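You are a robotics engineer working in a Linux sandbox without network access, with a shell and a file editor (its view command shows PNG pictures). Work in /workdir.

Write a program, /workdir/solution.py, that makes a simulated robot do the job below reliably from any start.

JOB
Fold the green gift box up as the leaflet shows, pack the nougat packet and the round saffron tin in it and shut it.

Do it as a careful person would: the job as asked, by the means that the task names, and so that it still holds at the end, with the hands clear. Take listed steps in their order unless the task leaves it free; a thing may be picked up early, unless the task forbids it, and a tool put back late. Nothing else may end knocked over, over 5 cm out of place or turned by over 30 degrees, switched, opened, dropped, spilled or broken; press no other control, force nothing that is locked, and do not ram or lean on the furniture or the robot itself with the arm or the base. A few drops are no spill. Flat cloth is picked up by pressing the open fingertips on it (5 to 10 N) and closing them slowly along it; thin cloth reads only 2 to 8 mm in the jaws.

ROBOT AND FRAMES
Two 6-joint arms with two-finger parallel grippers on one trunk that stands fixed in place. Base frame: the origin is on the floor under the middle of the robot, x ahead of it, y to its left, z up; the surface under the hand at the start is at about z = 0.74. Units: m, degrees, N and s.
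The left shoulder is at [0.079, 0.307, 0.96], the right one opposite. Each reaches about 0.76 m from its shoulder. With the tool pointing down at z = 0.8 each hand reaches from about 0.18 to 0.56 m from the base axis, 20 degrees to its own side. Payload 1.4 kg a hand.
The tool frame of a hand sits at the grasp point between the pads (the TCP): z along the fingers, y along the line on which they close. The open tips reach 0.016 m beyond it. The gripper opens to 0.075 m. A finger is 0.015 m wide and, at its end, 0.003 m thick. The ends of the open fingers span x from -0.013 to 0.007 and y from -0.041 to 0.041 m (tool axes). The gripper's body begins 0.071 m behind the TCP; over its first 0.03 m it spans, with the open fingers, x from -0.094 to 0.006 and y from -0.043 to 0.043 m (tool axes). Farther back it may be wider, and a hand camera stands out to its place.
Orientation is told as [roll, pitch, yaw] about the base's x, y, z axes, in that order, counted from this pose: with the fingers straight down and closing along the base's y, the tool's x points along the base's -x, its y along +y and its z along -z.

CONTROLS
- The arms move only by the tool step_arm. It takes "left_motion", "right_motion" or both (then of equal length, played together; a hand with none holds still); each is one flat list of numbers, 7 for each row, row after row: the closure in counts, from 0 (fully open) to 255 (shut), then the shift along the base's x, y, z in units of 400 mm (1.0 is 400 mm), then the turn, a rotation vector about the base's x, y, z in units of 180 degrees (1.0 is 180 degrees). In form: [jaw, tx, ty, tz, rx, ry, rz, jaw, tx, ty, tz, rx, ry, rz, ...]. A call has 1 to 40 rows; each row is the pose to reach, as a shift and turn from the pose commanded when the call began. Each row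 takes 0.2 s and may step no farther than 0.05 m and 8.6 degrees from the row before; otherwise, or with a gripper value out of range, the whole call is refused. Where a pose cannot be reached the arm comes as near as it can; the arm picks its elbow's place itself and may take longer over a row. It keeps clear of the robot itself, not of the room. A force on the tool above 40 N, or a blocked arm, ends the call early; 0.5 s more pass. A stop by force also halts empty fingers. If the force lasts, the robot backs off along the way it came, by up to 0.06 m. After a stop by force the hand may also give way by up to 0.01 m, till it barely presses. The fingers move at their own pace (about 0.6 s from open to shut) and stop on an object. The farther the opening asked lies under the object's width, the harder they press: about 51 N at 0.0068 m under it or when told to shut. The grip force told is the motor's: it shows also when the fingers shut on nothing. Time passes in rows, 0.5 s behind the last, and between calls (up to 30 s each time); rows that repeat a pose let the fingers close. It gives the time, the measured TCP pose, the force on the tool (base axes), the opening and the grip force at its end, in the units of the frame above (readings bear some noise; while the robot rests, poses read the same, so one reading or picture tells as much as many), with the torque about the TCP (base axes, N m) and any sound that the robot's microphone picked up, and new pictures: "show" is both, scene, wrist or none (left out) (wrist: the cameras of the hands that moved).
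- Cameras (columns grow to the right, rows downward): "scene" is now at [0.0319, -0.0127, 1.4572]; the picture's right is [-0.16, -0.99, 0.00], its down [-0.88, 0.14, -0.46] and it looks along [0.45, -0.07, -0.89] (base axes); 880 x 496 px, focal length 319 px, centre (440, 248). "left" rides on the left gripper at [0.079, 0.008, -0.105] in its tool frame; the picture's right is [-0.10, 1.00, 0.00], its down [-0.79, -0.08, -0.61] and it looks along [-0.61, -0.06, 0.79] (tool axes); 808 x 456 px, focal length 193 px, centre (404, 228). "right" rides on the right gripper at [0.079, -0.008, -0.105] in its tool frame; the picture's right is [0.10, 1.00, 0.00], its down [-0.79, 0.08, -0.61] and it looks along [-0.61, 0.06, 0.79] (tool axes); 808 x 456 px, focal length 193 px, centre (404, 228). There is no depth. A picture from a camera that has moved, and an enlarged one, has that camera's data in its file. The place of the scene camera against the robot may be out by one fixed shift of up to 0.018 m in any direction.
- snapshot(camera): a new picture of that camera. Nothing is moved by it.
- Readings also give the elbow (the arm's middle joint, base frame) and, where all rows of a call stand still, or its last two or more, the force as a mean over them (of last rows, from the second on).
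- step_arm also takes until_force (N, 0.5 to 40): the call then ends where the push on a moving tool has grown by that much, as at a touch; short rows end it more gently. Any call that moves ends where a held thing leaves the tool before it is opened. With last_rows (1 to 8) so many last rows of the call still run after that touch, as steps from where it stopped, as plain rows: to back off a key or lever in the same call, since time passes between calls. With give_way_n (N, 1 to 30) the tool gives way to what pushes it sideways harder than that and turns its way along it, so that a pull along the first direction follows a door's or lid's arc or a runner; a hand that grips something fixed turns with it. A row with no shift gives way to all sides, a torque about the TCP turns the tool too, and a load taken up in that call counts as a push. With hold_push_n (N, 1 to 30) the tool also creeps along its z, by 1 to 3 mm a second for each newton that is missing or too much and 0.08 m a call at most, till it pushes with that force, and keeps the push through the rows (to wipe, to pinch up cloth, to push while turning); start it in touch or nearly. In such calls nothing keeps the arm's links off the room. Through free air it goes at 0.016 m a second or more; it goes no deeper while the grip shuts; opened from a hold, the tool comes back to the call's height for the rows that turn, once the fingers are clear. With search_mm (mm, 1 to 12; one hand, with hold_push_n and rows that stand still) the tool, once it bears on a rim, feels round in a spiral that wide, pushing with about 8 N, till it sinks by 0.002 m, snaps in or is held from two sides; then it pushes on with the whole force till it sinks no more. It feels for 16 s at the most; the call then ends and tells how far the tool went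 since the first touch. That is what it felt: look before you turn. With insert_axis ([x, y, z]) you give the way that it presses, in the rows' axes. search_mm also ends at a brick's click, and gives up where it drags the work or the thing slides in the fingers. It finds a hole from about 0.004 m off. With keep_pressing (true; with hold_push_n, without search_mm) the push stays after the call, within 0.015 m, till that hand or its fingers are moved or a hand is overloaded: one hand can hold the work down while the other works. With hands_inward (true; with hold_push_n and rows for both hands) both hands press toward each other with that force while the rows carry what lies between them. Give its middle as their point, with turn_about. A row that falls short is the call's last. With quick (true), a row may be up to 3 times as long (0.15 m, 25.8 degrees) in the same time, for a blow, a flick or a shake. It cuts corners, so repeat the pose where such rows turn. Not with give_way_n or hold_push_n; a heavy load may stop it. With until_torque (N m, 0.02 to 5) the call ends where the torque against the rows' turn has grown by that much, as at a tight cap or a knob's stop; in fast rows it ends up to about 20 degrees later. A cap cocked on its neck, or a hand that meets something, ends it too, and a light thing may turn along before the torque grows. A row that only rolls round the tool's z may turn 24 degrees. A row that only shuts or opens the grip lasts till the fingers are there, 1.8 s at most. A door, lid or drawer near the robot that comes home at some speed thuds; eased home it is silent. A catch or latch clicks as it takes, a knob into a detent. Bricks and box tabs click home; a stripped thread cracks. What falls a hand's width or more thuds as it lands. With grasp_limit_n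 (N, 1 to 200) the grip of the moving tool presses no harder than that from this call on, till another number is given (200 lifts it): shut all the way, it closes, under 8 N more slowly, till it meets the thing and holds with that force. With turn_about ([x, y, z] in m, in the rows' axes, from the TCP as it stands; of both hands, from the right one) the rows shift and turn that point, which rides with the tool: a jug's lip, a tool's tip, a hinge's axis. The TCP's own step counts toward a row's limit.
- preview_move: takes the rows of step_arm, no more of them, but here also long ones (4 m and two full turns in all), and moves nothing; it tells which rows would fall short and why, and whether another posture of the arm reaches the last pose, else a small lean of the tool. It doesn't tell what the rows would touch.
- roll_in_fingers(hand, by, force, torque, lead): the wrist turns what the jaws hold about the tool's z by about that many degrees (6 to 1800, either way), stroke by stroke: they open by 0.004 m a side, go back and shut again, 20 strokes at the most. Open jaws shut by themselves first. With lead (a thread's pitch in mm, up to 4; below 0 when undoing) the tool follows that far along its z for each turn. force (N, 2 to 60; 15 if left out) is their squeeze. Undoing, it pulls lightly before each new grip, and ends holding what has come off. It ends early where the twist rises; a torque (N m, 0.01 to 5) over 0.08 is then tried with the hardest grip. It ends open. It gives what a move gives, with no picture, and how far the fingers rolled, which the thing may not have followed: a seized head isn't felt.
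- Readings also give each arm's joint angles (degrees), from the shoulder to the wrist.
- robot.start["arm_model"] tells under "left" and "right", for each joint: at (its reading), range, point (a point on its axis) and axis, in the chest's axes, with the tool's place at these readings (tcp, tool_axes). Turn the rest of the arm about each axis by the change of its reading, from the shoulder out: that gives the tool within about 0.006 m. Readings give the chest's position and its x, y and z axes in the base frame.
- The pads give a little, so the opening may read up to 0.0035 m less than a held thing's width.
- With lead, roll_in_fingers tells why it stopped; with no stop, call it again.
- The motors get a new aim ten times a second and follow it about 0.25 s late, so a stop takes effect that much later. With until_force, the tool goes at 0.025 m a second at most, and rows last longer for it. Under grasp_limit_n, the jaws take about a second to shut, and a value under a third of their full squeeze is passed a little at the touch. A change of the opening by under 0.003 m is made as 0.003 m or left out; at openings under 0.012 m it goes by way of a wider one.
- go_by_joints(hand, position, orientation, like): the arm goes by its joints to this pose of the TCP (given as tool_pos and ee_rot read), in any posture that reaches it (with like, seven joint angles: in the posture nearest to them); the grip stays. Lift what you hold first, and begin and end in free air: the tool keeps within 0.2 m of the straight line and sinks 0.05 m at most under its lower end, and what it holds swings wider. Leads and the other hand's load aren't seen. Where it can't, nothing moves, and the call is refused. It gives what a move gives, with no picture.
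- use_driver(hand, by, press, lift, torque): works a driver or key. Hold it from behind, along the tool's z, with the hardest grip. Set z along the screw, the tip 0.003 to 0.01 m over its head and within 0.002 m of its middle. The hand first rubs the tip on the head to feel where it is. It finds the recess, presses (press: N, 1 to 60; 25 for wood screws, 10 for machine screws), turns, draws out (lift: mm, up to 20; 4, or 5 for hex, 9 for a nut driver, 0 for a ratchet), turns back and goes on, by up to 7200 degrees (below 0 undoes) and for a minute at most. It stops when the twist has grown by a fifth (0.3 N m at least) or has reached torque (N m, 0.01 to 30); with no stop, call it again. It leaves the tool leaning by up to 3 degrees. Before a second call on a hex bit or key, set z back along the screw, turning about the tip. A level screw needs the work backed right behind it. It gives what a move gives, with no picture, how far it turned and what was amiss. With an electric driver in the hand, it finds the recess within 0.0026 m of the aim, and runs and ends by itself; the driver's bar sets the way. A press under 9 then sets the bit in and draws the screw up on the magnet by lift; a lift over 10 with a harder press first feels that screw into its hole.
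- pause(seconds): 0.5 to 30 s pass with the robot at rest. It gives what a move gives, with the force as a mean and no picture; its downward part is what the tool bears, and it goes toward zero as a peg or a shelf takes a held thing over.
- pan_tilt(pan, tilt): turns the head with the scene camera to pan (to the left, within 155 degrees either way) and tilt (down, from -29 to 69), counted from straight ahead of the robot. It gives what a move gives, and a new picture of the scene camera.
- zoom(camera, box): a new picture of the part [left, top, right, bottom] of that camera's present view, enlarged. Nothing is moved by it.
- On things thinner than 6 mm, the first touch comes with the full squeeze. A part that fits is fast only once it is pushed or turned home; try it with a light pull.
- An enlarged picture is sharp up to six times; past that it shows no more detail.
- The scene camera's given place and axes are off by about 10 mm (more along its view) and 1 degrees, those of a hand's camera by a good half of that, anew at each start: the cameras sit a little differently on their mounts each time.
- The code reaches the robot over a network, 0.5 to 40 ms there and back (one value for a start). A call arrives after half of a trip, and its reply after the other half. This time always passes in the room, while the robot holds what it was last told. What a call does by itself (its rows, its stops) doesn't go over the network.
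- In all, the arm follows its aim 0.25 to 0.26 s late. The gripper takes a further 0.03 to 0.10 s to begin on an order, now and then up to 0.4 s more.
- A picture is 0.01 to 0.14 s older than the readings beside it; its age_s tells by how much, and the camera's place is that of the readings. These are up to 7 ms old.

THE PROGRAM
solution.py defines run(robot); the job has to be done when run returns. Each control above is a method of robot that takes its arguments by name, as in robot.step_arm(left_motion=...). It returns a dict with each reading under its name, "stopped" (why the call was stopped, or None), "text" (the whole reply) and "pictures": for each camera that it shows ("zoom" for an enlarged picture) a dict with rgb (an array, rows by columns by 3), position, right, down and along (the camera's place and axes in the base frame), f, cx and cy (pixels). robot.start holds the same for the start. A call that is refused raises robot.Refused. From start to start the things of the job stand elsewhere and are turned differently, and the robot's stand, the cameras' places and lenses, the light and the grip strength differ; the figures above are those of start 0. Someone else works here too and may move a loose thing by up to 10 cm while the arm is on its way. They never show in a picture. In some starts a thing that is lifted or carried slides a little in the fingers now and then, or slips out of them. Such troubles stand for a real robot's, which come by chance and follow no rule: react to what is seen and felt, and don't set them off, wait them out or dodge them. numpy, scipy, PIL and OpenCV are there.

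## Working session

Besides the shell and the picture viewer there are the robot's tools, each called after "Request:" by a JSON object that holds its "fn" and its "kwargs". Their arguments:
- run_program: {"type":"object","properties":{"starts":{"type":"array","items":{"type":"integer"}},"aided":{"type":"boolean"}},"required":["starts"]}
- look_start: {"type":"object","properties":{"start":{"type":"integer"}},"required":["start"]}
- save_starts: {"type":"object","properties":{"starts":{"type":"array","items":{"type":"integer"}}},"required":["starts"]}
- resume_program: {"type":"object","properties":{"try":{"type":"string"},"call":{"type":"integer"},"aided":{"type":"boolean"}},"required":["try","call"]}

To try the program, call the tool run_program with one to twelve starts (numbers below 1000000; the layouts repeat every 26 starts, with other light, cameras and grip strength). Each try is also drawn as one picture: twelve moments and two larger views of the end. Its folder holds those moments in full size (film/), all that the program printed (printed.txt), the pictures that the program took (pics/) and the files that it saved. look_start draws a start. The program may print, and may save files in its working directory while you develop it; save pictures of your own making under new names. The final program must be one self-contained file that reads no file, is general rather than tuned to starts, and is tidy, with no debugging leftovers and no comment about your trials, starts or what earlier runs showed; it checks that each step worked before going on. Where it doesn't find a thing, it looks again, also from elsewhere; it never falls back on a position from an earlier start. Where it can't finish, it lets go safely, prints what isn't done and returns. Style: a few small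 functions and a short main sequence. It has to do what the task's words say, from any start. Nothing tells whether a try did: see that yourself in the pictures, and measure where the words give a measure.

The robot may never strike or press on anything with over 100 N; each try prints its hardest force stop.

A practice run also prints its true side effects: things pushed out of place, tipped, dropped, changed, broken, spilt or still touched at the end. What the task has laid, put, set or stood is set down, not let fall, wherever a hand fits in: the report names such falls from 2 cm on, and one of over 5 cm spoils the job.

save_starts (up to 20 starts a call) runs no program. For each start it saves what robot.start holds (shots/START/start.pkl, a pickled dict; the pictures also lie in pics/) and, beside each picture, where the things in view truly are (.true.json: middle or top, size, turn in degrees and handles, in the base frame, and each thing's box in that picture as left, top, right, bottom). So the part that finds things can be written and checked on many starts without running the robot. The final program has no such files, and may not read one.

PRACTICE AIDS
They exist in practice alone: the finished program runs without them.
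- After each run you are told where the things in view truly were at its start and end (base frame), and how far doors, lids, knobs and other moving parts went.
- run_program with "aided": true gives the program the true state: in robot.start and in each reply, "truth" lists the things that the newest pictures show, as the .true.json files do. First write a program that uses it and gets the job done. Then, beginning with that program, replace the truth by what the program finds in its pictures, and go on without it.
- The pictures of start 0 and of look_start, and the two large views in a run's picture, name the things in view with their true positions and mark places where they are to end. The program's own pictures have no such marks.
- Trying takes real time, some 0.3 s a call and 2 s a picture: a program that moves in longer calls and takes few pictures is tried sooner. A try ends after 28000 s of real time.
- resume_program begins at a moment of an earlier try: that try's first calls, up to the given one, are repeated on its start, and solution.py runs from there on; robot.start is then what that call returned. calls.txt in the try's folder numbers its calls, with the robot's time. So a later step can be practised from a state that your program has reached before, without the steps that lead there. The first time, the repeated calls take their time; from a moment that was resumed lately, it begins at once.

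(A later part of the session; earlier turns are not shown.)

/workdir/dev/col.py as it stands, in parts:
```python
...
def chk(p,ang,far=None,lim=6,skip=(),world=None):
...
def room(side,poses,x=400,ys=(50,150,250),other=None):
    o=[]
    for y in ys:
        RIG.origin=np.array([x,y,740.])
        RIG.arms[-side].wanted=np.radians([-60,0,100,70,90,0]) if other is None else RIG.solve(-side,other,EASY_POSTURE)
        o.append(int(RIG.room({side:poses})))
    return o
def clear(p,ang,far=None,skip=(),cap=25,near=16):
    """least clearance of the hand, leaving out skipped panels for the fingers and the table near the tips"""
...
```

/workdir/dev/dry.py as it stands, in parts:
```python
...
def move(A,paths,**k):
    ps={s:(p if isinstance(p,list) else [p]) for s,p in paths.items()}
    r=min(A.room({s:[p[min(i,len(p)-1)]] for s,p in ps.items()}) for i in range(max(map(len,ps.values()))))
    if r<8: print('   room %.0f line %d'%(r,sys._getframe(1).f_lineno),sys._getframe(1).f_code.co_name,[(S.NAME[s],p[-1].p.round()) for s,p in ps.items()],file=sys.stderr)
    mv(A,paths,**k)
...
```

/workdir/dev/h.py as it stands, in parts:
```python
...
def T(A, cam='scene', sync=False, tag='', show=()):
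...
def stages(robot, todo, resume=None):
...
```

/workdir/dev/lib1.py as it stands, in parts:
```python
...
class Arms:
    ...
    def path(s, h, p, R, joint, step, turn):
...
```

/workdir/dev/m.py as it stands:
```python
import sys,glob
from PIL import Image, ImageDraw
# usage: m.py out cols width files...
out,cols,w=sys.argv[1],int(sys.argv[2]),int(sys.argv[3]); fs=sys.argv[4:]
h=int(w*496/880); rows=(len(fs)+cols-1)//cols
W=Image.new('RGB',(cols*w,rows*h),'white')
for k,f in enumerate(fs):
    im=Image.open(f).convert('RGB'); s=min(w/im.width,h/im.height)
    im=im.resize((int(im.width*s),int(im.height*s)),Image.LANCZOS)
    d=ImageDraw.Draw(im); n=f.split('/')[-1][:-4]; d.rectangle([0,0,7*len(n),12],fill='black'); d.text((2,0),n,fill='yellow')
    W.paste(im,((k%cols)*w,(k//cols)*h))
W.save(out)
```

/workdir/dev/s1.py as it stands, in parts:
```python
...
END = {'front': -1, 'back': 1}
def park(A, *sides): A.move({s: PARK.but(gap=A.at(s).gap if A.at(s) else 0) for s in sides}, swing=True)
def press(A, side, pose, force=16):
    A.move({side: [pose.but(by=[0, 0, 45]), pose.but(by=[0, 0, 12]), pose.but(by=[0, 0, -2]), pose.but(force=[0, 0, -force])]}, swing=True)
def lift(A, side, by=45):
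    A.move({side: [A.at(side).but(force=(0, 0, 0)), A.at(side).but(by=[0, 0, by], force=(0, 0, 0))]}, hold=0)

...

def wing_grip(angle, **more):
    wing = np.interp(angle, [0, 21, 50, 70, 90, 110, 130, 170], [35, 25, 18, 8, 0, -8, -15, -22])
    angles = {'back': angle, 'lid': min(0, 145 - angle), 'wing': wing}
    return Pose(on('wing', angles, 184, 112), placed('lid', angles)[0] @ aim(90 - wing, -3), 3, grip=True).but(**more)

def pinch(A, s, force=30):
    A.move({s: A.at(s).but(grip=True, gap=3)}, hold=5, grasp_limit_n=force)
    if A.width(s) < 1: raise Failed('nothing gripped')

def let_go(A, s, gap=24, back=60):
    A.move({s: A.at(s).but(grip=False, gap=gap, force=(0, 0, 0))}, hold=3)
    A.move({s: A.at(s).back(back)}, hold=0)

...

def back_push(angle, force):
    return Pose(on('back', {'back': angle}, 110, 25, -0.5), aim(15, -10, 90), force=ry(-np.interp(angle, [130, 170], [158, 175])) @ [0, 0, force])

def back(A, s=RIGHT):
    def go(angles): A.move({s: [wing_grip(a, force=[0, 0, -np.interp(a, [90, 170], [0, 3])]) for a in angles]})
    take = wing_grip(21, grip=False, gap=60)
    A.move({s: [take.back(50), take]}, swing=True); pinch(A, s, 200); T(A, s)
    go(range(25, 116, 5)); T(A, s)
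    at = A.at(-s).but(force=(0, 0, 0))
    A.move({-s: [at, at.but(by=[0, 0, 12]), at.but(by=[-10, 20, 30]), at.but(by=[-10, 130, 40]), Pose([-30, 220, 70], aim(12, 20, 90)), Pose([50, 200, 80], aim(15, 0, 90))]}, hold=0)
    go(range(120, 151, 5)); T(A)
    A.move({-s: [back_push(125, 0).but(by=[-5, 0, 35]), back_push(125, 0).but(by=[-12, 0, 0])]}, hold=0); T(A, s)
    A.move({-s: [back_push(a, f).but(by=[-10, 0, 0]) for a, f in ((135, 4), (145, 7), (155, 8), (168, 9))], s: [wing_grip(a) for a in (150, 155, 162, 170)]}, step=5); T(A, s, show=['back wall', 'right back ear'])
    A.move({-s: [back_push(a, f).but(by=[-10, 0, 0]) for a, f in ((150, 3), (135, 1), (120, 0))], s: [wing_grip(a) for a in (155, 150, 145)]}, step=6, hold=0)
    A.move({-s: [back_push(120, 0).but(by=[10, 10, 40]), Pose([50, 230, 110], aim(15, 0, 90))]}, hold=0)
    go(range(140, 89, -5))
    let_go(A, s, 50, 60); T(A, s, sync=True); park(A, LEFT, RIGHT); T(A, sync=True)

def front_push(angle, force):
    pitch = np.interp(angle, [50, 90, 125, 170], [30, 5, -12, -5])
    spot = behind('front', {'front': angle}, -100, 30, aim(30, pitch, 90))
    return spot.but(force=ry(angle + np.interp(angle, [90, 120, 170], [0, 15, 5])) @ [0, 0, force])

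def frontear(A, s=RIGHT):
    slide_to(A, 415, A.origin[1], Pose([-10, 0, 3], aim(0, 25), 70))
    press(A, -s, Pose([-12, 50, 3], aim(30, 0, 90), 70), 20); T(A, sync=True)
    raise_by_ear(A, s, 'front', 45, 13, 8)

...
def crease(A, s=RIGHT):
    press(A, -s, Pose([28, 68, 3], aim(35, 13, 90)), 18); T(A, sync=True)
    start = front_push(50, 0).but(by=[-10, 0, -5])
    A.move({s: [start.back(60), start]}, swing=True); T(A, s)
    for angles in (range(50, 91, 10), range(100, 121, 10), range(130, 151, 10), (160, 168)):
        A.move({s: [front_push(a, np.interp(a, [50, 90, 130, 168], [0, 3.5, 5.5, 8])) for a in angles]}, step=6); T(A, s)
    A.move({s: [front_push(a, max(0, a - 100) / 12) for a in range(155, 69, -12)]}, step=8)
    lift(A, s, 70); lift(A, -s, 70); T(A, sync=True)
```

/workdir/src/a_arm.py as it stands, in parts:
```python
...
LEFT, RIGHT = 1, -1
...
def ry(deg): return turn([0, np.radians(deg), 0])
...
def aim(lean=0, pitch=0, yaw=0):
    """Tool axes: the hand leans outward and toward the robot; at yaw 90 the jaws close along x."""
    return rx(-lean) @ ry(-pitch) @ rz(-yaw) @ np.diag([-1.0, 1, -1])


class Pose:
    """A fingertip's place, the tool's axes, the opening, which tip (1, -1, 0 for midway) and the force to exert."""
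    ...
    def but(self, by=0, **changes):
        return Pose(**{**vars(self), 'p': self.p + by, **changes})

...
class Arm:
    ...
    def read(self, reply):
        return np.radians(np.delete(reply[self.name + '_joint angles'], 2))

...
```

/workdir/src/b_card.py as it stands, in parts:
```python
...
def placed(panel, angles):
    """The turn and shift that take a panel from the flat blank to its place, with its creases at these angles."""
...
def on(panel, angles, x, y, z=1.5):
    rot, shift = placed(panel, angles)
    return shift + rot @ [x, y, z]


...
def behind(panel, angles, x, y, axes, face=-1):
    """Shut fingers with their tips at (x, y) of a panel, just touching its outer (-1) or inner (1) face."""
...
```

Request:
{"fn": "resume_program", "kwargs": {"try": "052_start0", "call": 121, "aided": true}}

```text
start 0: the program ran to its end; ended at 326 s after 53 calls; force stops 0; side effects: gift box is still touched; gift box flap is still touched; picture: runs/053_start0/film.png
truly, at the start (base frame, m): green gift box middle [0.345, 0.05, 0.741], turned -90.0 degrees; nougat packet middle [0.385, -0.315, 0.756], turned -75.0 degrees; green gift box inside top [0.349, 0.05, 0.743], turned -90.0 degrees; round saffron tin middle [0.296, -0.338, 0.756], turned -75.0 degrees; sweets board middle [0.339, -0.327, 0.744], turned -75.0 degrees; green gift box left inner wall middle [0.345, 0.238, 0.741], turned to 0.0 degrees (shut 90.0, open 0.0); green gift box left wall top middle [0.345, 0.206, 0.741], turned to 0.0 degrees (shut 90.0, open 0.0); green gift box right inner wall middle [0.345, -0.138, 0.741], turned to 0.0 degrees (shut 90.0, open 0.0); green gift box left outer wall middle [0.345, 0.173, 0.741], turned to -0.0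 degrees (shut 90.0, open 0.0); green gift box right wall top middle [0.345, -0.106, 0.741], turned to 0.0 degrees (shut 90.0, open 0.0); green gift box left front ear middle [0.26, 0.165, 0.741], turned to -0.0 degrees (shut 90.0, open 0.0); green gift box right outer wall middle [0.345, -0.073, 0.741], turned to -0.0 degrees (shut 90.0, open 0.0); green gift box left back ear middle [0.43, 0.165, 0.741], turned to 0.0 degrees (shut 90.0, open 0.0); green gift box right back ear middle [0.43, -0.065, 0.741], turned to 0.0 degrees (shut 90.0, open 0.0); green gift box right front ear middle [0.26, -0.065, 0.741], turned to -0.0 degrees (shut 90.0, open 0.0); green gift box right lid wing middle [0.516, -0.054, 0.741], turned to 0.0 degrees (shut 90.0, open 0.0)
truly, at the end (base frame, m): green gift box middle [0.423, 0.141, 0.741], turned -76.0 degrees; green gift box inside top [0.426, 0.142, 0.743], turned -76.0 degrees; green gift box left outer wall middle [0.393, 0.26, 0.742], turned to 0.6 degrees (shut 90.0, open 0.0); green gift box right front ear middle [0.394, 0.03, 0.778], turned to 65.7 degrees (shut 90.0, open 0.0); green gift box left back ear middle [0.456, 0.267, 0.769], turned to -6.1 degrees (shut 90.0, open 0.0); green gift box left front ear middle [0.324, 0.235, 0.764], turned to -1.3 degrees (shut 90.0, open 0.0); green gift box right lid wing middle [0.482, 0.07, 0.855], turned to 88.0 degrees (shut 90.0, open 0.0); green gift box left wall top middle [0.385, 0.292, 0.742], turned to 0.4 degrees (shut 90.0, open 0.0); green gift box back wall middle [0.481, 0.155, 0.771], turned to 82.0 degrees (shut 90.0, open 0.0); green gift box front wall middle [0.351, 0.123, 0.765], turned to 54.8 degrees (shut 90.0, open 0.0); green gift box right outer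 wall middle [0.452, 0.021, 0.742], turned to 0.0 degrees (shut 90.0, open 0.0); green gift box right back ear middle [0.498, 0.044, 0.771], turned to 26.2 degrees (shut 90.0, open 0.0); green gift box left inner wall middle [0.377, 0.323, 0.743], turned to 0.0 degrees (shut 90.0, open 0.0); green gift box left lid wing middle [0.458, 0.257, 0.856], turned to 0.0 degrees (shut 90.0, open 0.0); green gift box right wall top middle [0.46, -0.01, 0.743], turned to 21.4 degrees (shut 90.0, open 0.0); green gift box right inner wall middle [0.467, -0.04, 0.754], turned to -0.9 degrees (shut 90.0, open 0.0)
truly, parts that move: green gift box left inner wall turns from 90 (shut) to 0 (open) degrees: 0 at the start, 0 to 0 on the way, 0 at the end; green gift box left wall top turns from 90 (shut) to 0 (open) degrees: 0 at the start, 0 to 0.4 on the way, 0.4 at the end; green gift box right inner wall turns from 90 (shut) to 0 (open) degrees: 0 at the start, -0.9 to 4.5 on the way, -0.9 at the end; green gift box left outer wall turns from 90 (shut) to 0 (open) degrees: -0 at the start, -0 to 2 on the way, 0.6 at the end; green gift box right wall top turns from 90 (shut) to 0 (open) degrees: 0 at the start, 0 to 21.4 on the way, 21.4 at the end; green gift box left front ear turns from 90 (shut) to 0 (open) degrees: -0 at the start, -1.3 to 1.3 on the way, -1.3 at the end; green gift box right outer wall turns from 90 (shut) to 0 (open) degrees: -0 at the start, -8.3 to 5.7 on the way, 0 at the end; green gift box left back ear turns from 90 (shut) to 0 (open) degrees: 0 at the start, -16.3 to 0 on the way, -6.1 at the end
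omething, up to 6 N']
T140  BW=87 FW=56 LBE=-6 RBE=26 RFE=86 RLW=108 box [ 8. 13.  1.] 8.0 tilt 0 | l[-7. 10.  0.] w60 r[ 0.  4. -4.] w0
  !141 ['the left forearm leant on something, up to 11 N']
T142  BW=84 FW=56 L=11 LBE=-6 RBE=26 RFE=85 RLW=169 box [ 8. 13.  1.] 9.0 tilt 0 | l[-8.  9. -0.] w60 r[ 8. -6. 10.] w0
  !143 ['the left forearm leant on something, up to 7 N']
  !144 ['the left forearm leant on something, up to 5 N']
T145  BW=84 FW=54 LBE=-6 RFE=66 RLW=68 box [ 8. 11.  1.] 10.0 tilt 0 | l[-7. 10. -1.] w60 r[ 1.  1. -0.] w0
== ears_r ends at call 145
  !146 ['the left forearm leant on something, up to 4 N']
  !147 ['the left forearm leant on something, up to 5 N']
  !148 ['the left forearm leant on something, up to 5 N']
T149 up BW=84 FW=54 LBE=-6 RBE=26 RFE=66 RIW=4 ROW=4 RWT=5 box [0. 0. 1.] 0.0 tilt 0 | l[-7. 10. -1.] w60 r[-3. -4. -2.] w71
  !150 ['the left forearm leant on something, up to 6 N']
T151  BW=84 FW=54 LBE=-6 RBE=26 RFE=66 RIW=4 ROW=6 RWT=4 box [ 0. -1.  1.] 0.0 tilt 0 | l[-7.  9. -1.] w60 r[-5.  0. -4.] w40
T153  BW=83 FW=54 LBE=-6 RBE=26 RFE=66 RLW=88 box [-2. -1.  1.] -2.0 tilt 0 | l[-8.  9. -1.] w60 r[ 0. -9.  2.] w40
T156  BW=83 FW=54 L=9 LBE=-6 RWT=21 box [-2. -2.  1.] -2.0 tilt 0 | l[-9.  8. -1.] w60 r[ 1.  1. -5.] w40
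== flap_up ends at call 156
T158  BW=83 FW=54 LBE=-6 RBE=26 RFE=66 RWT=21 box [0. 0. 1.] 0.0 tilt 0 | l[-9.  8. -1.] w60 r[0. 0. 0.] w0
T160  BW=83 FW=54 LBE=-6 RBE=26 RFE=66 RLW=88 RWT=21 box [0. 0. 1.] 0.0 tilt 0 | l[-9.  8. -1.] w60 r[-1. -4.  1.] w27
T162  BW=83 FW=54 LBE=-6 RBE=26 RFE=66 RLW=88 RWT=21 box [0. 0. 1.] 0.0 tilt 0 | l[-9.  8. -1.] w60 r[-8. -8. -2.] w55
T164  BW=83 FW=54 LBE=-6 RBE=26 RFE=66 RLW=110 RWT=21 box [0. 0. 1.] 0.0 tilt 0 | l[-9.  8. -1.] w60 r[-12.  -5.  -9.] w52
T166  BW=83 FW=54 L=9 LBE=-6 RBE=26 RFE=66 RLW=150 RWT=21 box [0. 0. 1.] 0.0 tilt 0 | l[-9.  8. -1.] w60 r[ 0. -7.  1.] w43
  !167 ['the left forearm leant on something, up to 4 N']
T168  BW=82 FW=54 LBE=-6 RBE=26 RFE=57 RLW=141 RWT=21 box [0. 0. 1.] 0.0 tilt 0 | l[-9.  8. -1.] w60 r[-11.   6. -12.] w23
T170  BW=82 FW=54 LBE=-6 RBE=26 RFE=64 RLW=134 RWT=21 box [0. 0. 1.] 0.0 tilt 0 | l[-9.  8. -1.] w60 r[-7.  5. -9.] w0
  !171 ['the left forearm leant on something, up to 4 N']
T173  BW=82 FW=55 LBE=-6 RBE=26 RFE=66 RLW=88 box [0. 0. 1.] 0.0 tilt 0 | l[-9.  8. -1.] w60 r[ 1. -0. -0.] w36
T174  BW=82 FW=55 LBE=-6 RBE=26 RFE=66 RLW=88 box [0. 0. 1.] 0.0 tilt 0 | l[-9.  8. -1.] w60 r[ 1. -0. -0.] w36
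== roll ends at call 174
```

```bash
cd /workdir; head -22 runs/053_start0/printed.txt | cut -c1-170; P=($(ls runs/053_start0/pics/*.png)); python3 dev/m.py pics/a.png 3 530 ${P[@]:0:12}
```

```text
T123  BW=73 FW=70 L=7 LBE=-6 RFE=10 box [0. 0. 1.] 0.0 tilt 0 | l[-7.  3. -0.] w60 r[ 2.  0. -2.] w0
T125  BW=73 FW=70 LBE=-6 RFE=10 box [0. 0. 1.] 0.0 tilt 0 | l[-7.  3.  0.] w60 r[-1.  3. -3.] w0
T127  BW=73 FW=78 LBE=-6 RBE=-3 RFE=59 box [0. 0. 1.] 0.0 tilt 0 | l[-6.  3.  0.] w60 r[1. 1. 0.] w0
T129  BW=73 FW=61 LBE=-6 RBE=-3 RFE=116 box [0. 0. 1.] 0.0 tilt 0 | l[-7.  3. -0.] w60 r[ 3. -5.  4.] w0
T131  BW=73 FW=56 LBE=-6 RBE=-3 RFE=159 box [0. 0. 1.] 0.0 tilt 0 | l[-7.  3. -0.] w60 r[-6. -1. -2.] w0
T134  BW=73 FW=56 LBE=-6 RFE=86 box [0. 0. 1.] 0.0 tilt 0 | l[-7.  3. -0.] w60 r[ 1. -2. -1.] w0
T136  BW=73 FW=56 LBE=-6 RBE=-3 box [0. 0. 1.] 0.0 tilt 0 | l[-7.  3. -0.] w60 r[ 2. -2.  2.] w0
T138  BW=82 FW=56 LBE=-6 RBE=56 RFE=86 box [-1.  0.  1.] -1.0 tilt 0 | l[-7.  3. -0.] w60 r[-5.  1. -4.] w0
  !139 ['the left forearm leant on something, up to 6 N']
T140  BW=87 FW=56 LBE=-6 RBE=26 RFE=86 RLW=108 box [ 8. 13.  1.] 8.0 tilt 0 | l[-7. 10.  0.] w60 r[ 0.  4. -4.] w0
  !141 ['the left forearm leant on something, up to 11 N']
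T142  BW=84 FW=56 L=11 LBE=-6 RBE=26 RFE=85 RLW=169 box [ 8. 13.  1.] 9.0 tilt 0 | l[-8.  9. -0.] w60 r[ 8. -6. 10.] w0
  !143 ['the left forearm leant on something, up to 7 N']
  !144 ['the left forearm leant on something, up to 5 N']
T145  BW=84 FW=54 LBE=-6 RFE=66 RLW=68 box [ 8. 11.  1.] 10.0 tilt 0 | l[-7. 10. -1.] w60 r[ 1.  1. -0.] w0
== ears_r ends at call 145
  !146 ['the left forearm leant on something, up to 4 N']
  !147 ['the left forearm leant on something, up to 5 N']
  !148 ['the left forearm leant on something, up to 5 N']
T149 up BW=84 FW=54 LBE=-6 RBE=26 RFE=66 RIW=4 ROW=4 RWT=5 box [0. 0. 1.] 0.0 tilt 0 | l[-7. 10. -1.] w60 r[-3. -4. -2.] w71
  !150 ['the left forearm leant on something, up to 6 N']
T151  BW=84 FW=54 LBE=-6 RBE=26 RFE=66 RIW=4 ROW=6 RWT=4 box [ 0. -1.  1.] 0.0 tilt 0 | l[-7.  9. -1.] w60 r[-5.  0. -4.] w40
```

View /workdir/pics/a.png

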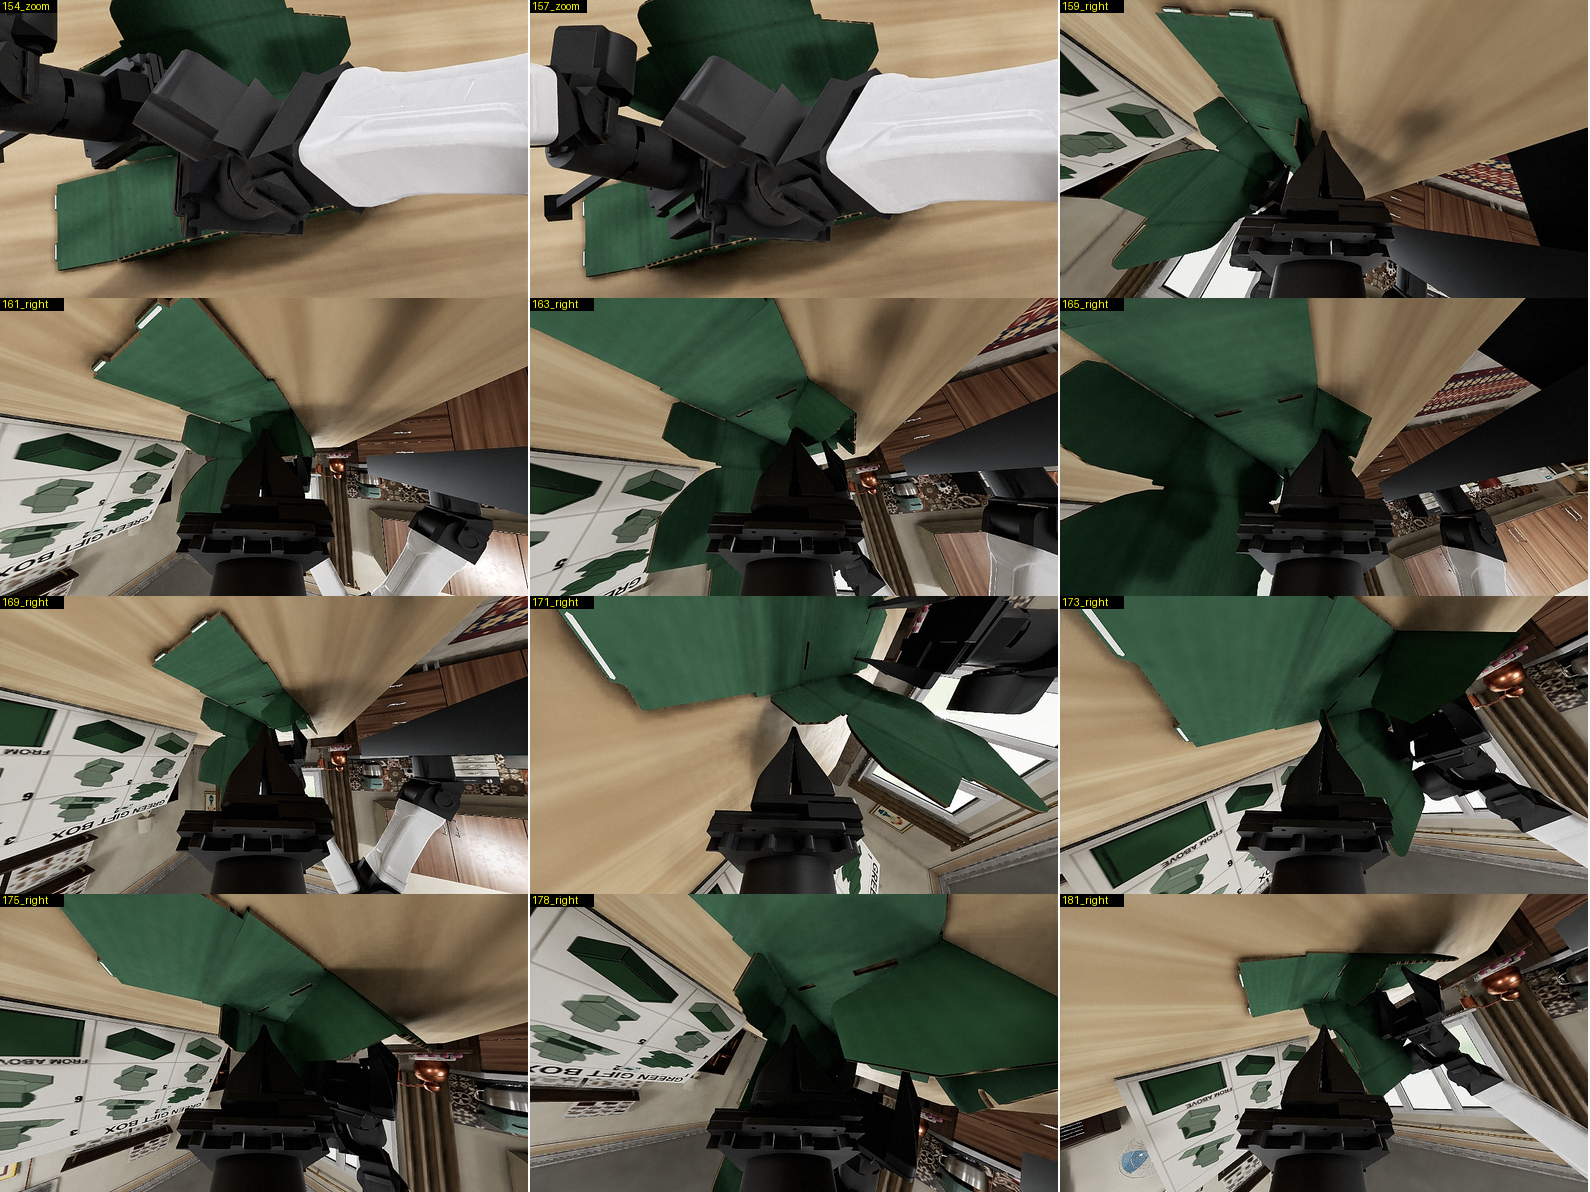

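```bash
cd /workdir; cat > dev/x1.py <<'E'

def probe(A, s=RIGHT):
    press(A, -s, Pose([28, 68, 3], aim(35, 13, 90)), 18); T(A, sync=True)
    start = front_push(60, 0).but(by=[-10, 0, 0])
    A.move({s: [start.back(60), start]}, swing=True)
    for peak, wait in ((80, 0), (92, 0), (105, 0), (105, 0), (120, 0), (120, 25), (135, 0)):
        def at(a): return behind('front', {'front': a}, -106, 30, aim(30, np.interp(a, [50, 90, 125, 170], [30, 5, -12, -5]), 90)).but(force=ry(a) @ [0, 0, max(0, a - 72) * 0.08])
        A.move({s: [at(a) for a in np.linspace(65, peak, 6)]}, step=6)
        if wait: A.robot.pause(seconds=wait)
        T(A, s, tag='peak %d' % peak)
        A.move({s: [at(a) for a in np.linspace(peak, 58, 6)]}, step=8); T(A, s, sync=True)

def run(robot):
    stages(robot, [probe], ('052_start0', 'crease'))
E
./b.sh src/a_arm.py src/b_card.py dev/h.py dev/s1.py dev/s2.py dev/x1.py; python3 dev/dry.py
```

```text
[345, 50, 740.0]
ok
```

Request:
{"fn": "resume_program", "kwargs": {"try": "052_start0", "call": 121, "aided": true}}

```text
start 0: the program ran to its end; ended at 322 s after 32 calls; force stops 0; side effects: gift box is still touched; picture: runs/054_start0/film.png
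truly, at the start (base frame, m): green gift box middle [0.345, 0.05, 0.741], turned -90.0 degrees; nougat packet middle [0.385, -0.315, 0.756], turned -75.0 degrees; green gift box inside top [0.349, 0.05, 0.743], turned -90.0 degrees; round saffron tin middle [0.296, -0.338, 0.756], turned -75.0 degrees; sweets board middle [0.339, -0.327, 0.744], turned -75.0 degrees; green gift box left inner wall middle [0.345, 0.238, 0.741], turned to 0.0 degrees (shut 90.0, open 0.0); green gift box left wall top middle [0.345, 0.206, 0.741], turned to 0.0 degrees (shut 90.0, open 0.0); green gift box right inner wall middle [0.345, -0.138, 0.741], turned to 0.0 degrees (shut 90.0, open 0.0); green gift box left outer wall middle [0.345, 0.173, 0.741], turned to -0.0 degrees (shut 90.0, open 0.0); green gift box right wall top middle [0.345, -0.106, 0.741], turned to 0.0 degrees (shut 90.0, open 0.0); green gift box left front ear middle [0.26, 0.165, 0.741], turned to -0.0 degrees (shut 90.0, open 0.0); green gift box right outer wall middle [0.345, -0.073, 0.741], turned to -0.0 degrees (shut 90.0, open 0.0); green gift box left back ear middle [0.43, 0.165, 0.741], turned to 0.0 degrees (shut 90.0, open 0.0); green gift box right back ear middle [0.43, -0.065, 0.741], turned to 0.0 degrees (shut 90.0, open 0.0); green gift box right front ear middle [0.26, -0.065, 0.741], turned to -0.0 degrees (shut 90.0, open 0.0); green gift box right lid wing middle [0.516, -0.054, 0.741], turned to 0.0 degrees (shut 90.0, open 0.0)
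truly, at the end (base frame, m): green gift box middle [0.426, 0.133, 0.741], turned -79.0 degrees; nougat packet middle [0.385, -0.315, 0.756], turned -75.0 degrees; green gift box inside top [0.43, 0.134, 0.743], turned -79.0 degrees; round saffron tin middle [0.296, -0.338, 0.756], turned -75.0 degrees; green gift box left outer wall middle [0.402, 0.254, 0.742], turned to 0.8 degrees (shut 90.0, open 0.0); green gift box front wall middle [0.363, 0.121, 0.77], turned to 74.2 degrees (shut 90.0, open 0.0); green gift box left back ear middle [0.47, 0.259, 0.768], turned to -6.1 degrees (shut 90.0, open 0.0); green gift box left wall top middle [0.396, 0.286, 0.742], turned to 0.4 degrees (shut 90.0, open 0.0); green gift box back wall middle [0.49, 0.146, 0.77], turned to 73.4 degrees (shut 90.0, open 0.0); green gift box right front ear middle [0.389, 0.009, 0.77], turned to 8.6 degrees (shut 90.0, open 0.0); green gift box left front ear middle [0.34, 0.233, 0.768], turned to -1.3 degrees (shut 90.0, open 0.0); green gift box left inner wall middle [0.39, 0.318, 0.743], turned to 0.0 degrees (shut 90.0, open 0.0); green gift box left lid wing middle [0.488, 0.251, 0.853], turned to 0.0 degrees (shut 90.0, open 0.0); green gift box lid middle [0.507, 0.149, 0.852], turned to 6.6 degrees (shut 90.0, open 0.0); green gift box right outer wall middle [0.45, 0.012, 0.741], turned to -0.0 degrees (shut 90.0, open 0.0); green gift box right wall top middle [0.456, -0.02, 0.742], turned to 1.2 degrees (shut 90.0, open 0.0)
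truly, parts that move: green gift box left inner wall turns from 90 (shut) to 0 (open) degrees: 0 at the start, 0 to 0 on the way, 0 at the end; green gift box left wall top turns from 90 (shut) to 0 (open) degrees: 0 at the start, 0 to 0.4 on the way, 0.4 at the end; green gift box right inner wall turns from 90 (shut) to 0 (open) degrees: 0 at the start, 0 to 0 on the way, 0 at the end; green gift box left outer wall turns from 90 (shut) to 0 (open) degrees: -0 at the start, -0 to 0.9 on the way, 0.8 at the end; green gift box right wall top turns from 90 (shut) to 0 (open) degrees: 0 at the start, 0 to 1.3 on the way, 1.2 at the end; green gift box left front ear turns from 90 (shut) to 0 (open) degrees: -0 at the start, -1.3 to -0 on the way, -1.3 at the end; green gift box right outer wall turns from 90 (shut) to 0 (open) degrees: -0 at the start, -1 to -0 on the way, -0 at the end; green gift box left back ear turns from 90 (shut) to 0 (open) degrees: 0 at the start, -6.2 to 0 on the way, -6.1 at the end
T123  BW=73 FW=70 L=7 LBE=-6 RFE=10 box [0. 0. 1.] 0.0 tilt 0 | l[-7.  4. -2.] w0 r[ 2.  0. -2.] w0
T126 peak 80 BW=73 FW=81 L=7 LBE=-6 RFE=10 box [0. 0. 1.] 0.0 tilt 0 | l[-8.  4. -2.] w0 r[-0.  0. -1.] w0
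T128  BW=73 FW=70 L=7 LBE=-6 RFE=10 box [0. 0. 1.] 0.0 tilt 0 | l[-8.  4. -2.] w0 r[-2.  4. -3.] w0
T130 peak 92 BW=73 FW=95 L=7 LBE=-6 RFE=10 box [0. 0. 1.] 0.0 tilt 0 | l[-8.  3. -2.] w0 r[ 3.  0. -0.] w0
T132  BW=73 FW=70 L=7 LBE=-6 RFE=10 box [0. 0. 1.] 0.0 tilt 0 | l[-8.  4. -2.] w0 r[-2.  3. -4.] w0
T134 peak 105 BW=73 FW=107 L=7 LBE=-6 RBE=-3 RFE=9 box [0. 0. 2.] 0.0 tilt 0 | l[-8.  4. -2.] w0 r[ 1. -0. -2.] w0
T136  BW=73 FW=70 L=7 LBE=-6 RFE=10 box [0. 0. 1.] 0.0 tilt 0 | l[-8.  4. -2.] w0 r[-3.  3. -4.] w0
T138 peak 105 BW=73 FW=106 L=7 LBE=-6 RBE=-3 RFE=9 box [0. 0. 2.] 0.0 tilt 0 | l[-8.  4. -2.] w0 r[ 1. -1. -1.] w0
T140  BW=73 FW=70 L=7 LBE=-6 RFE=10 box [0. 0. 1.] 0.0 tilt 0 | l[-8.  4. -2.] w0 r[-1.  1. -4.] w0
T142 peak 120 BW=73 FW=126 L=7 LBE=-6 RBE=-3 box [1. 0. 1.] 0.0 tilt 0 | l[-8.  4. -2.] w0 r[ 3.  1. -6.] w0
T144  BW=73 FW=70 L=7 LBE=-6 RFE=9 box [1. 0. 1.] 0.0 tilt 0 | l[-8.  4. -2.] w0 r[-1.  1. -2.] w0
T147 peak 120 BW=73 FW=124 L=7 LBE=-6 RBE=-3 box [3. 0. 1.] 2.0 tilt 0 | l[-7.  4. -2.] w0 r[ 3.  1. -5.] w0
T149  BW=73 FW=70 L=7 LBE=-6 RFE=9 box [3. 0. 1.] 2.0 tilt 0 | l[-8.  5. -2.] w0 r[-3.  4. -6.] w0
T151 peak 135 BW=73 FW=135 L=7 LBE=-6 RBE=-3 box [5. 0. 1.] 3.0 tilt 0 | l[-7.  5. -2.] w0 r[ 4.  2. -3.] w0
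T153  BW=73 FW=74 L=7 LBE=-6 RFE=9 box [5. 0. 1.] 3.0 tilt 0 | l[-6.  6. -2.] w0 r[-4.  3. -2.] w0
== probe ends at call 153
```

```bash
cd /workdir; cat > /tmp/t1.py <<'E'
import sys; sys.path.insert(0,'/workdir/dev')
from col import *
for a in (90,110,130,150,160,170):
    p=wing_grip(a); ang={'back':a,'lid':min(0,145-a),'wing':np.interp(a, [0, 21, 50, 70, 90, 110, 130, 170], [35, 25, 18, 8, 0, -8, -15, -22])}
    print(a,p.p,chk(p,ang,skip=['wing'],lim=25))
print()
for a,l,w,sl in ((135,0,-20,-3),(150,-15,-28,-3),(165,-30,-32,-3),(165,-30,-32,-20),(165,-40,-35,-20),(165,-30,-32,15)):
    ang={'back':a,'lid':l,'wing':w}; p=Pose(on('wing', ang, 184, 112), placed('lid', ang)[0] @ aim(90 - w, sl), 3)
    print(ang,sl,p.p,chk(p,ang,skip=['wing'],lim=30),room(RIGHT,[p],385,(130,210)))
E
python3 /tmp/t1.py
```

```text
90 [ 56.5 112.  129. ] 
110 [ 16.8 111.7 122.7] 
130 [-19.5 111.  104.2] 
150 [-45.3 110.4  78.1] 
160 [-49.2 110.1  69.4] 
170 [-51.4 109.8  60. ] inner/cam:24

{'back': 135, 'lid': 0, 'wing': -20} -3 [-26.4 110.2  98.9] lid/f+:27 lid/f-:27 [58, 82]
{'back': 150, 'lid': -15, 'wing': -28} -3 [-33.2 108.5  89.3] lid/f+:27 lid/f-:27 [27, 80]
{'back': 165, 'lid': -30, 'wing': -32} -3 [-37.8 107.4  76.2] lid/f+:27 lid/f-:27 [7, 68]
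{'back': 165, 'lid': -30, 'wing': -32} -20 [-37.8 107.4  76.2] lid/f+:25 lid/f-:25 [62, 94]
{'back': 165, 'lid': -40, 'wing': -35} -20 [-25.9 106.6  82.5] lid/f+:25 lid/f-:25 [48, 87]
{'back': 165, 'lid': -30, 'wing': -32} 15 [-37.8 107.4  76.2] lid/f+:26 lid/f-:26 table/cam:1 outer/cam:29 top/cam:25 inner/cam:9 [-99, -99]
```

```bash
cd /workdir; cat > /tmp/t1.py <<'E'
import sys; sys.path.insert(0,'/workdir/dev')
from col import *
wall=sys.argv[1]; sg=END[wall]
for e in (-15,20,50,80,110,140,160):
    ang={'front':75,'back':75,'lid':7,wall+' ear':e}
    if wall=='back': ang['front ear']=88
    h=np.interp(e,[0,90,140],[22,16,13]); res=[]
    for yaw in (0,30,60,90):
      for lean in (10,20,30,40,50,60):
        for pitch in (-20,-10,0,10,20,30,40):
            ax=aim(lean,pitch,yaw); p=behind(wall+' ear',ang,sg*(56.5+h),132,ax)
            off=np.linalg.norm(p.p-on(wall+' ear',ang,sg*(56.5+h),132))
            if off>(16 if e<30 else 7.5): continue
            c=clear(p,ang,skip=[wall+' ear'],cap=20)
            if c<7: continue
            if wall=='back': c=min(c,clear(p,{**ang,'back':85,'lid':10},skip=[wall+' ear','back'],cap=20))
            if c<7: continue
            r=min(room(LEFT,[p],390,(130,210))+room(RIGHT,[p],390,(130,210)))
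            if r>10: res.append((round(c),round(off),r,(lean,pitch,yaw)))
    res.sort(key=lambda t:-(t[0]-t[1]*1.5+min(t[2],40)*.15))
    print(wall,e,len(res),res[:8])
E
(python3 /tmp/t1.py front > /tmp/o1 &  python3 /tmp/t1.py back > /tmp/o2; wait); cat /tmp/o1 /tmp/o2
```

```text
front -15 14 [(20, 4, 14, (20, 30, 90)), (20, 4, 14, (40, 30, 90)), (20, 4, 12, (30, 30, 90)), (19, 5, 17, (10, 30, 90)), (20, 8, 35, (30, 20, 90)), (19, 8, 41, (20, 20, 90)), (16, 8, 45, (10, 20, 90)), (20, 12, 23, (30, 10, 90))]
front 20 25 [(20, 6, 30, (40, 30, 90)), (20, 6, 28, (30, 30, 90)), (20, 9, 40, (30, 20, 90)), (20, 7, 20, (40, 20, 90)), (20, 9, 12, (30, 40, 60)), (20, 11, 30, (40, 30, 60)), (20, 11, 21, (60, 10, 0)), (20, 13, 40, (60, 0, 0))]
front 50 28 [(20, 6, 44, (40, 10, 0)), (20, 6, 45, (50, 10, 0)), (20, 6, 43, (60, 0, 0)), (20, 6, 45, (60, 10, 0)), (20, 6, 39, (50, 20, 30)), (20, 5, 28, (60, 20, 0)), (20, 5, 27, (50, 20, 0)), (20, 4, 14, (60, 30, 0))]
front 80 51 [(20, 3, 57, (50, 10, 0)), (20, 3, 57, (60, 10, 0)), (20, 3, 39, (40, 20, 0)), (20, 3, 39, (50, 20, 0)), (20, 3, 39, (60, 20, 0)), (20, 4, 57, (20, 10, 0)), (20, 4, 57, (30, 10, 0)), (20, 4, 57, (40, 10, 0))]
front 110 48 [(20, 4, 52, (30, 20, 30)), (20, 4, 52, (40, 20, 30)), (20, 4, 70, (50, 10, 30)), (20, 4, 52, (50, 20, 30)), (20, 4, 104, (50, 10, 60)), (20, 5, 58, (20, 10, 0)), (20, 5, 58, (30, 10, 0)), (20, 5, 58, (40, 10, 0))]
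front 140 44 [(20, 3, 116, (40, 0, 60)), (20, 4, 114, (20, 0, 60)), (20, 4, 116, (30, 0, 60)), (20, 5, 41, (30, -20, 90)), (20, 5, 44, (40, 0, 90)), (20, 6, 50, (60, 10, 0)), (17, 4, 107, (50, 0, 60)), (20, 6, 62, (20, -10, 90))]
front 160 35 [(20, 4, 46, (30, -20, 90)), (19, 5, 67, (20, -10, 90)), (18, 5, 59, (30, -10, 90)), (20, 4, 16, (40, -20, 90)), (16, 4, 31, (40, -10, 90)), (19, 7, 56, (10, 0, 0)), (18, 7, 61, (20, 0, 0)), (15, 5, 125, (30, -10, 60))]
back -15 1 [(12, 15, 48, (40, 0, 0))]
back 20 15 [(20, 7, 33, (50, 0, 0)), (20, 8, 54, (60, 10, 0)), (17, 7, 41, (50, 0, 30)), (18, 8, 64, (40, 0, 0)), (20, 10, 92, (50, 10, 0)), (18, 9, 99, (50, 10, 30)), (20, 11, 78, (60, 20, 0)), (20, 11, 105, (50, 20, 30))]
back 50 18 [(20, 6, 51, (50, 0, 0)), (20, 6, 70, (60, 10, 0)), (20, 7, 105, (50, 10, 0)), (20, 7, 95, (50, 20, 0)), (20, 7, 82, (50, 30, 0)), (20, 7, 79, (60, 20, 0)), (20, 7, 71, (60, 30, 0)), (16, 5, 76, (60, 10, 30))]
back 80 21 [(20, 4, 82, (60, 10, 0)), (18, 3, 35, (60, 0, 0)), (20, 5, 79, (60, 20, 0)), (20, 6, 69, (50, 30, 0)), (20, 6, 60, (50, 40, 0)), (20, 6, 69, (60, 30, 0)), (17, 5, 83, (50, 20, 0)), (18, 6, 60, (40, 40, 0))]
back 110 4 [(11, 3, 78, (60, 20, 0)), (11, 3, 68, (60, 30, 0)), (11, 5, 74, (50, 20, 90)), (10, 5, 85, (40, 20, 90))]
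back 140 6 [(16, 6, 91, (10, 30, 90)), (10, 5, 76, (10, 40, 60)), (10, 5, 74, (20, 40, 60)), (10, 6, 96, (10, 20, 90)), (9, 6, 112, (20, 20, 90)), (9, 6, 88, (20, 30, 90))]
back 160 4 [(14, 4, 97, (20, 30, 90)), (15, 5, 101, (10, 30, 90)), (12, 4, 75, (10, 40, 90)), (10, 4, 70, (20, 40, 90))]
```

```bash
cd /workdir; python3 - <<'E'
s=open('dev/s1.py').read()
s=s.replace("""def wing_grip(angle, **more):
    wing = np.interp(angle, [0, 21, 50, 70, 90, 110, 130, 170], [35, 25, 18, 8, 0, -8, -15, -22])
    angles = {'back': angle, 'lid': min(0, 145 - angle), 'wing': wing}
""","""def wing_grip(angle, lid=0, **more):
    wing = np.interp(angle + lid, [0, 21, 50, 70, 90, 110, 130, 170], [35, 25, 18, 8, 0, -8, -15, -22])
    angles = {'back': angle, 'lid': lid, 'wing': wing}
""")
a=s.index('def back_push'); b=s.index('def frontear')
s=s[:a]+'''def back_push(angle, force):
    return Pose(on('back', {'back': angle}, 108, 25, -0.5) + [-8, 0, 0], aim(15, -20, 90), force=ry(-np.interp(angle, [130, 170], [155, 175])) @ [0, 0, force])

def back(A, s=RIGHT):
    take = wing_grip(21, grip=False, gap=60)
    A.move({s: [take.back(50), take]}, swing=True); pinch(A, s, 200)
    A.move({s: [wing_grip(a) for a in range(25, 116, 5)]}); T(A, s)
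    at = A.at(-s).but(force=(0, 0, 0))
    A.move({-s: [at, at.but(by=[0, 0, 12]), at.but(by=[-10, 20, 30]), at.but(by=[-10, 130, 40]), Pose([-30, 220, 70], aim(12, 20, 90)), Pose([50, 200, 80], aim(15, -10, 90))]}, hold=0)
    A.move({s: [wing_grip(a, force=[0, 0, -2]) for a in range(120, 146, 5)]}, hold=0)
    A.move({-s: [back_push(125, 0).but(by=[5, 0, 35]), back_push(125, 0)]}, hold=0); T(A, s)
    A.move({-s: [back_push(a, f) for a, f in ((135, 5), (145, 8), (152, 11))], s: [wing_grip(a, force=[0, 0, -1]) for a in (145, 148, 150)]}, step=5); T(A, s)
    A.move({s: [wing_grip(148, -l) for l in range(0, 46, 9)]}); T(A, s)
    A.move({-s: [back_push(a, f) for a, f in ((140, 6), (125, 3), (110, 0))], s: [wing_grip(a, l) for a, l in ((138, -35), (125, -25), (115, -20))]}, step=6, hold=0); T(A, s)
    A.move({-s: [back_push(110, 0).but(by=[15, 20, 0]), Pose([75, 200, 80], aim(20, -10, 90))]}, hold=0)
    A.move({s: [wing_grip(a, -20) for a in (105, 95, 85)]}); T(A, s)
    let_go(A, s, 60, 60); T(A, s); park(A, LEFT, RIGHT); T(A, sync=True)

def front_push(angle):
    pitch = np.interp(angle, [50, 90, 125, 170], [30, 5, -12, -5])
    spot = behind('front', {'front': angle}, -106, 30, aim(30, pitch, 90))
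    return spot.but(force=ry(angle) @ [0, 0, np.interp(angle, [50, 90, 135, 160], [0, 3.3, 5.5, 12])])

'''+s[b:]
a=s.index('    start = front_push(50, 0)')
s=s[:a]+'''    start = front_push(50).but(by=[-10, 0, -5])
    A.move({s: [start.back(60), start]}, swing=True)
    for angles in (range(50, 111, 10), (120, 130), (140, 150), (160,)):
        A.move({s: [front_push(a) for a in angles]}, step=6); T(A, s)
    A.move({s: [front_push(a).but(force=front_push(a).force * (a - 66) / 130) for a in range(150, 65, -12)]}, step=8)
    A.move({s: A.at(s).back(70)}); lift(A, -s, 70); T(A, sync=True)
'''
open('dev/s1.py','w').write(s)
open('dev/x1.py','w').write('''
def run(robot):
    stages(robot, [back, frontear, front, crease], ('049_start0', 'backear'))
''')
E
./b.sh src/a_arm.py src/b_card.py dev/h.py dev/s1.py dev/s2.py dev/x1.py; python3 dev/dry.py
sed -i "s/'lid':7,wall/'lid':-18,wall/; s/'back':85,'lid':10/'back':85,'lid':-14/" /tmp/t1.py; python3 /tmp/t1.py back > /tmp/o2 &
```

```text
[345, 50, 740.0]
ok
```

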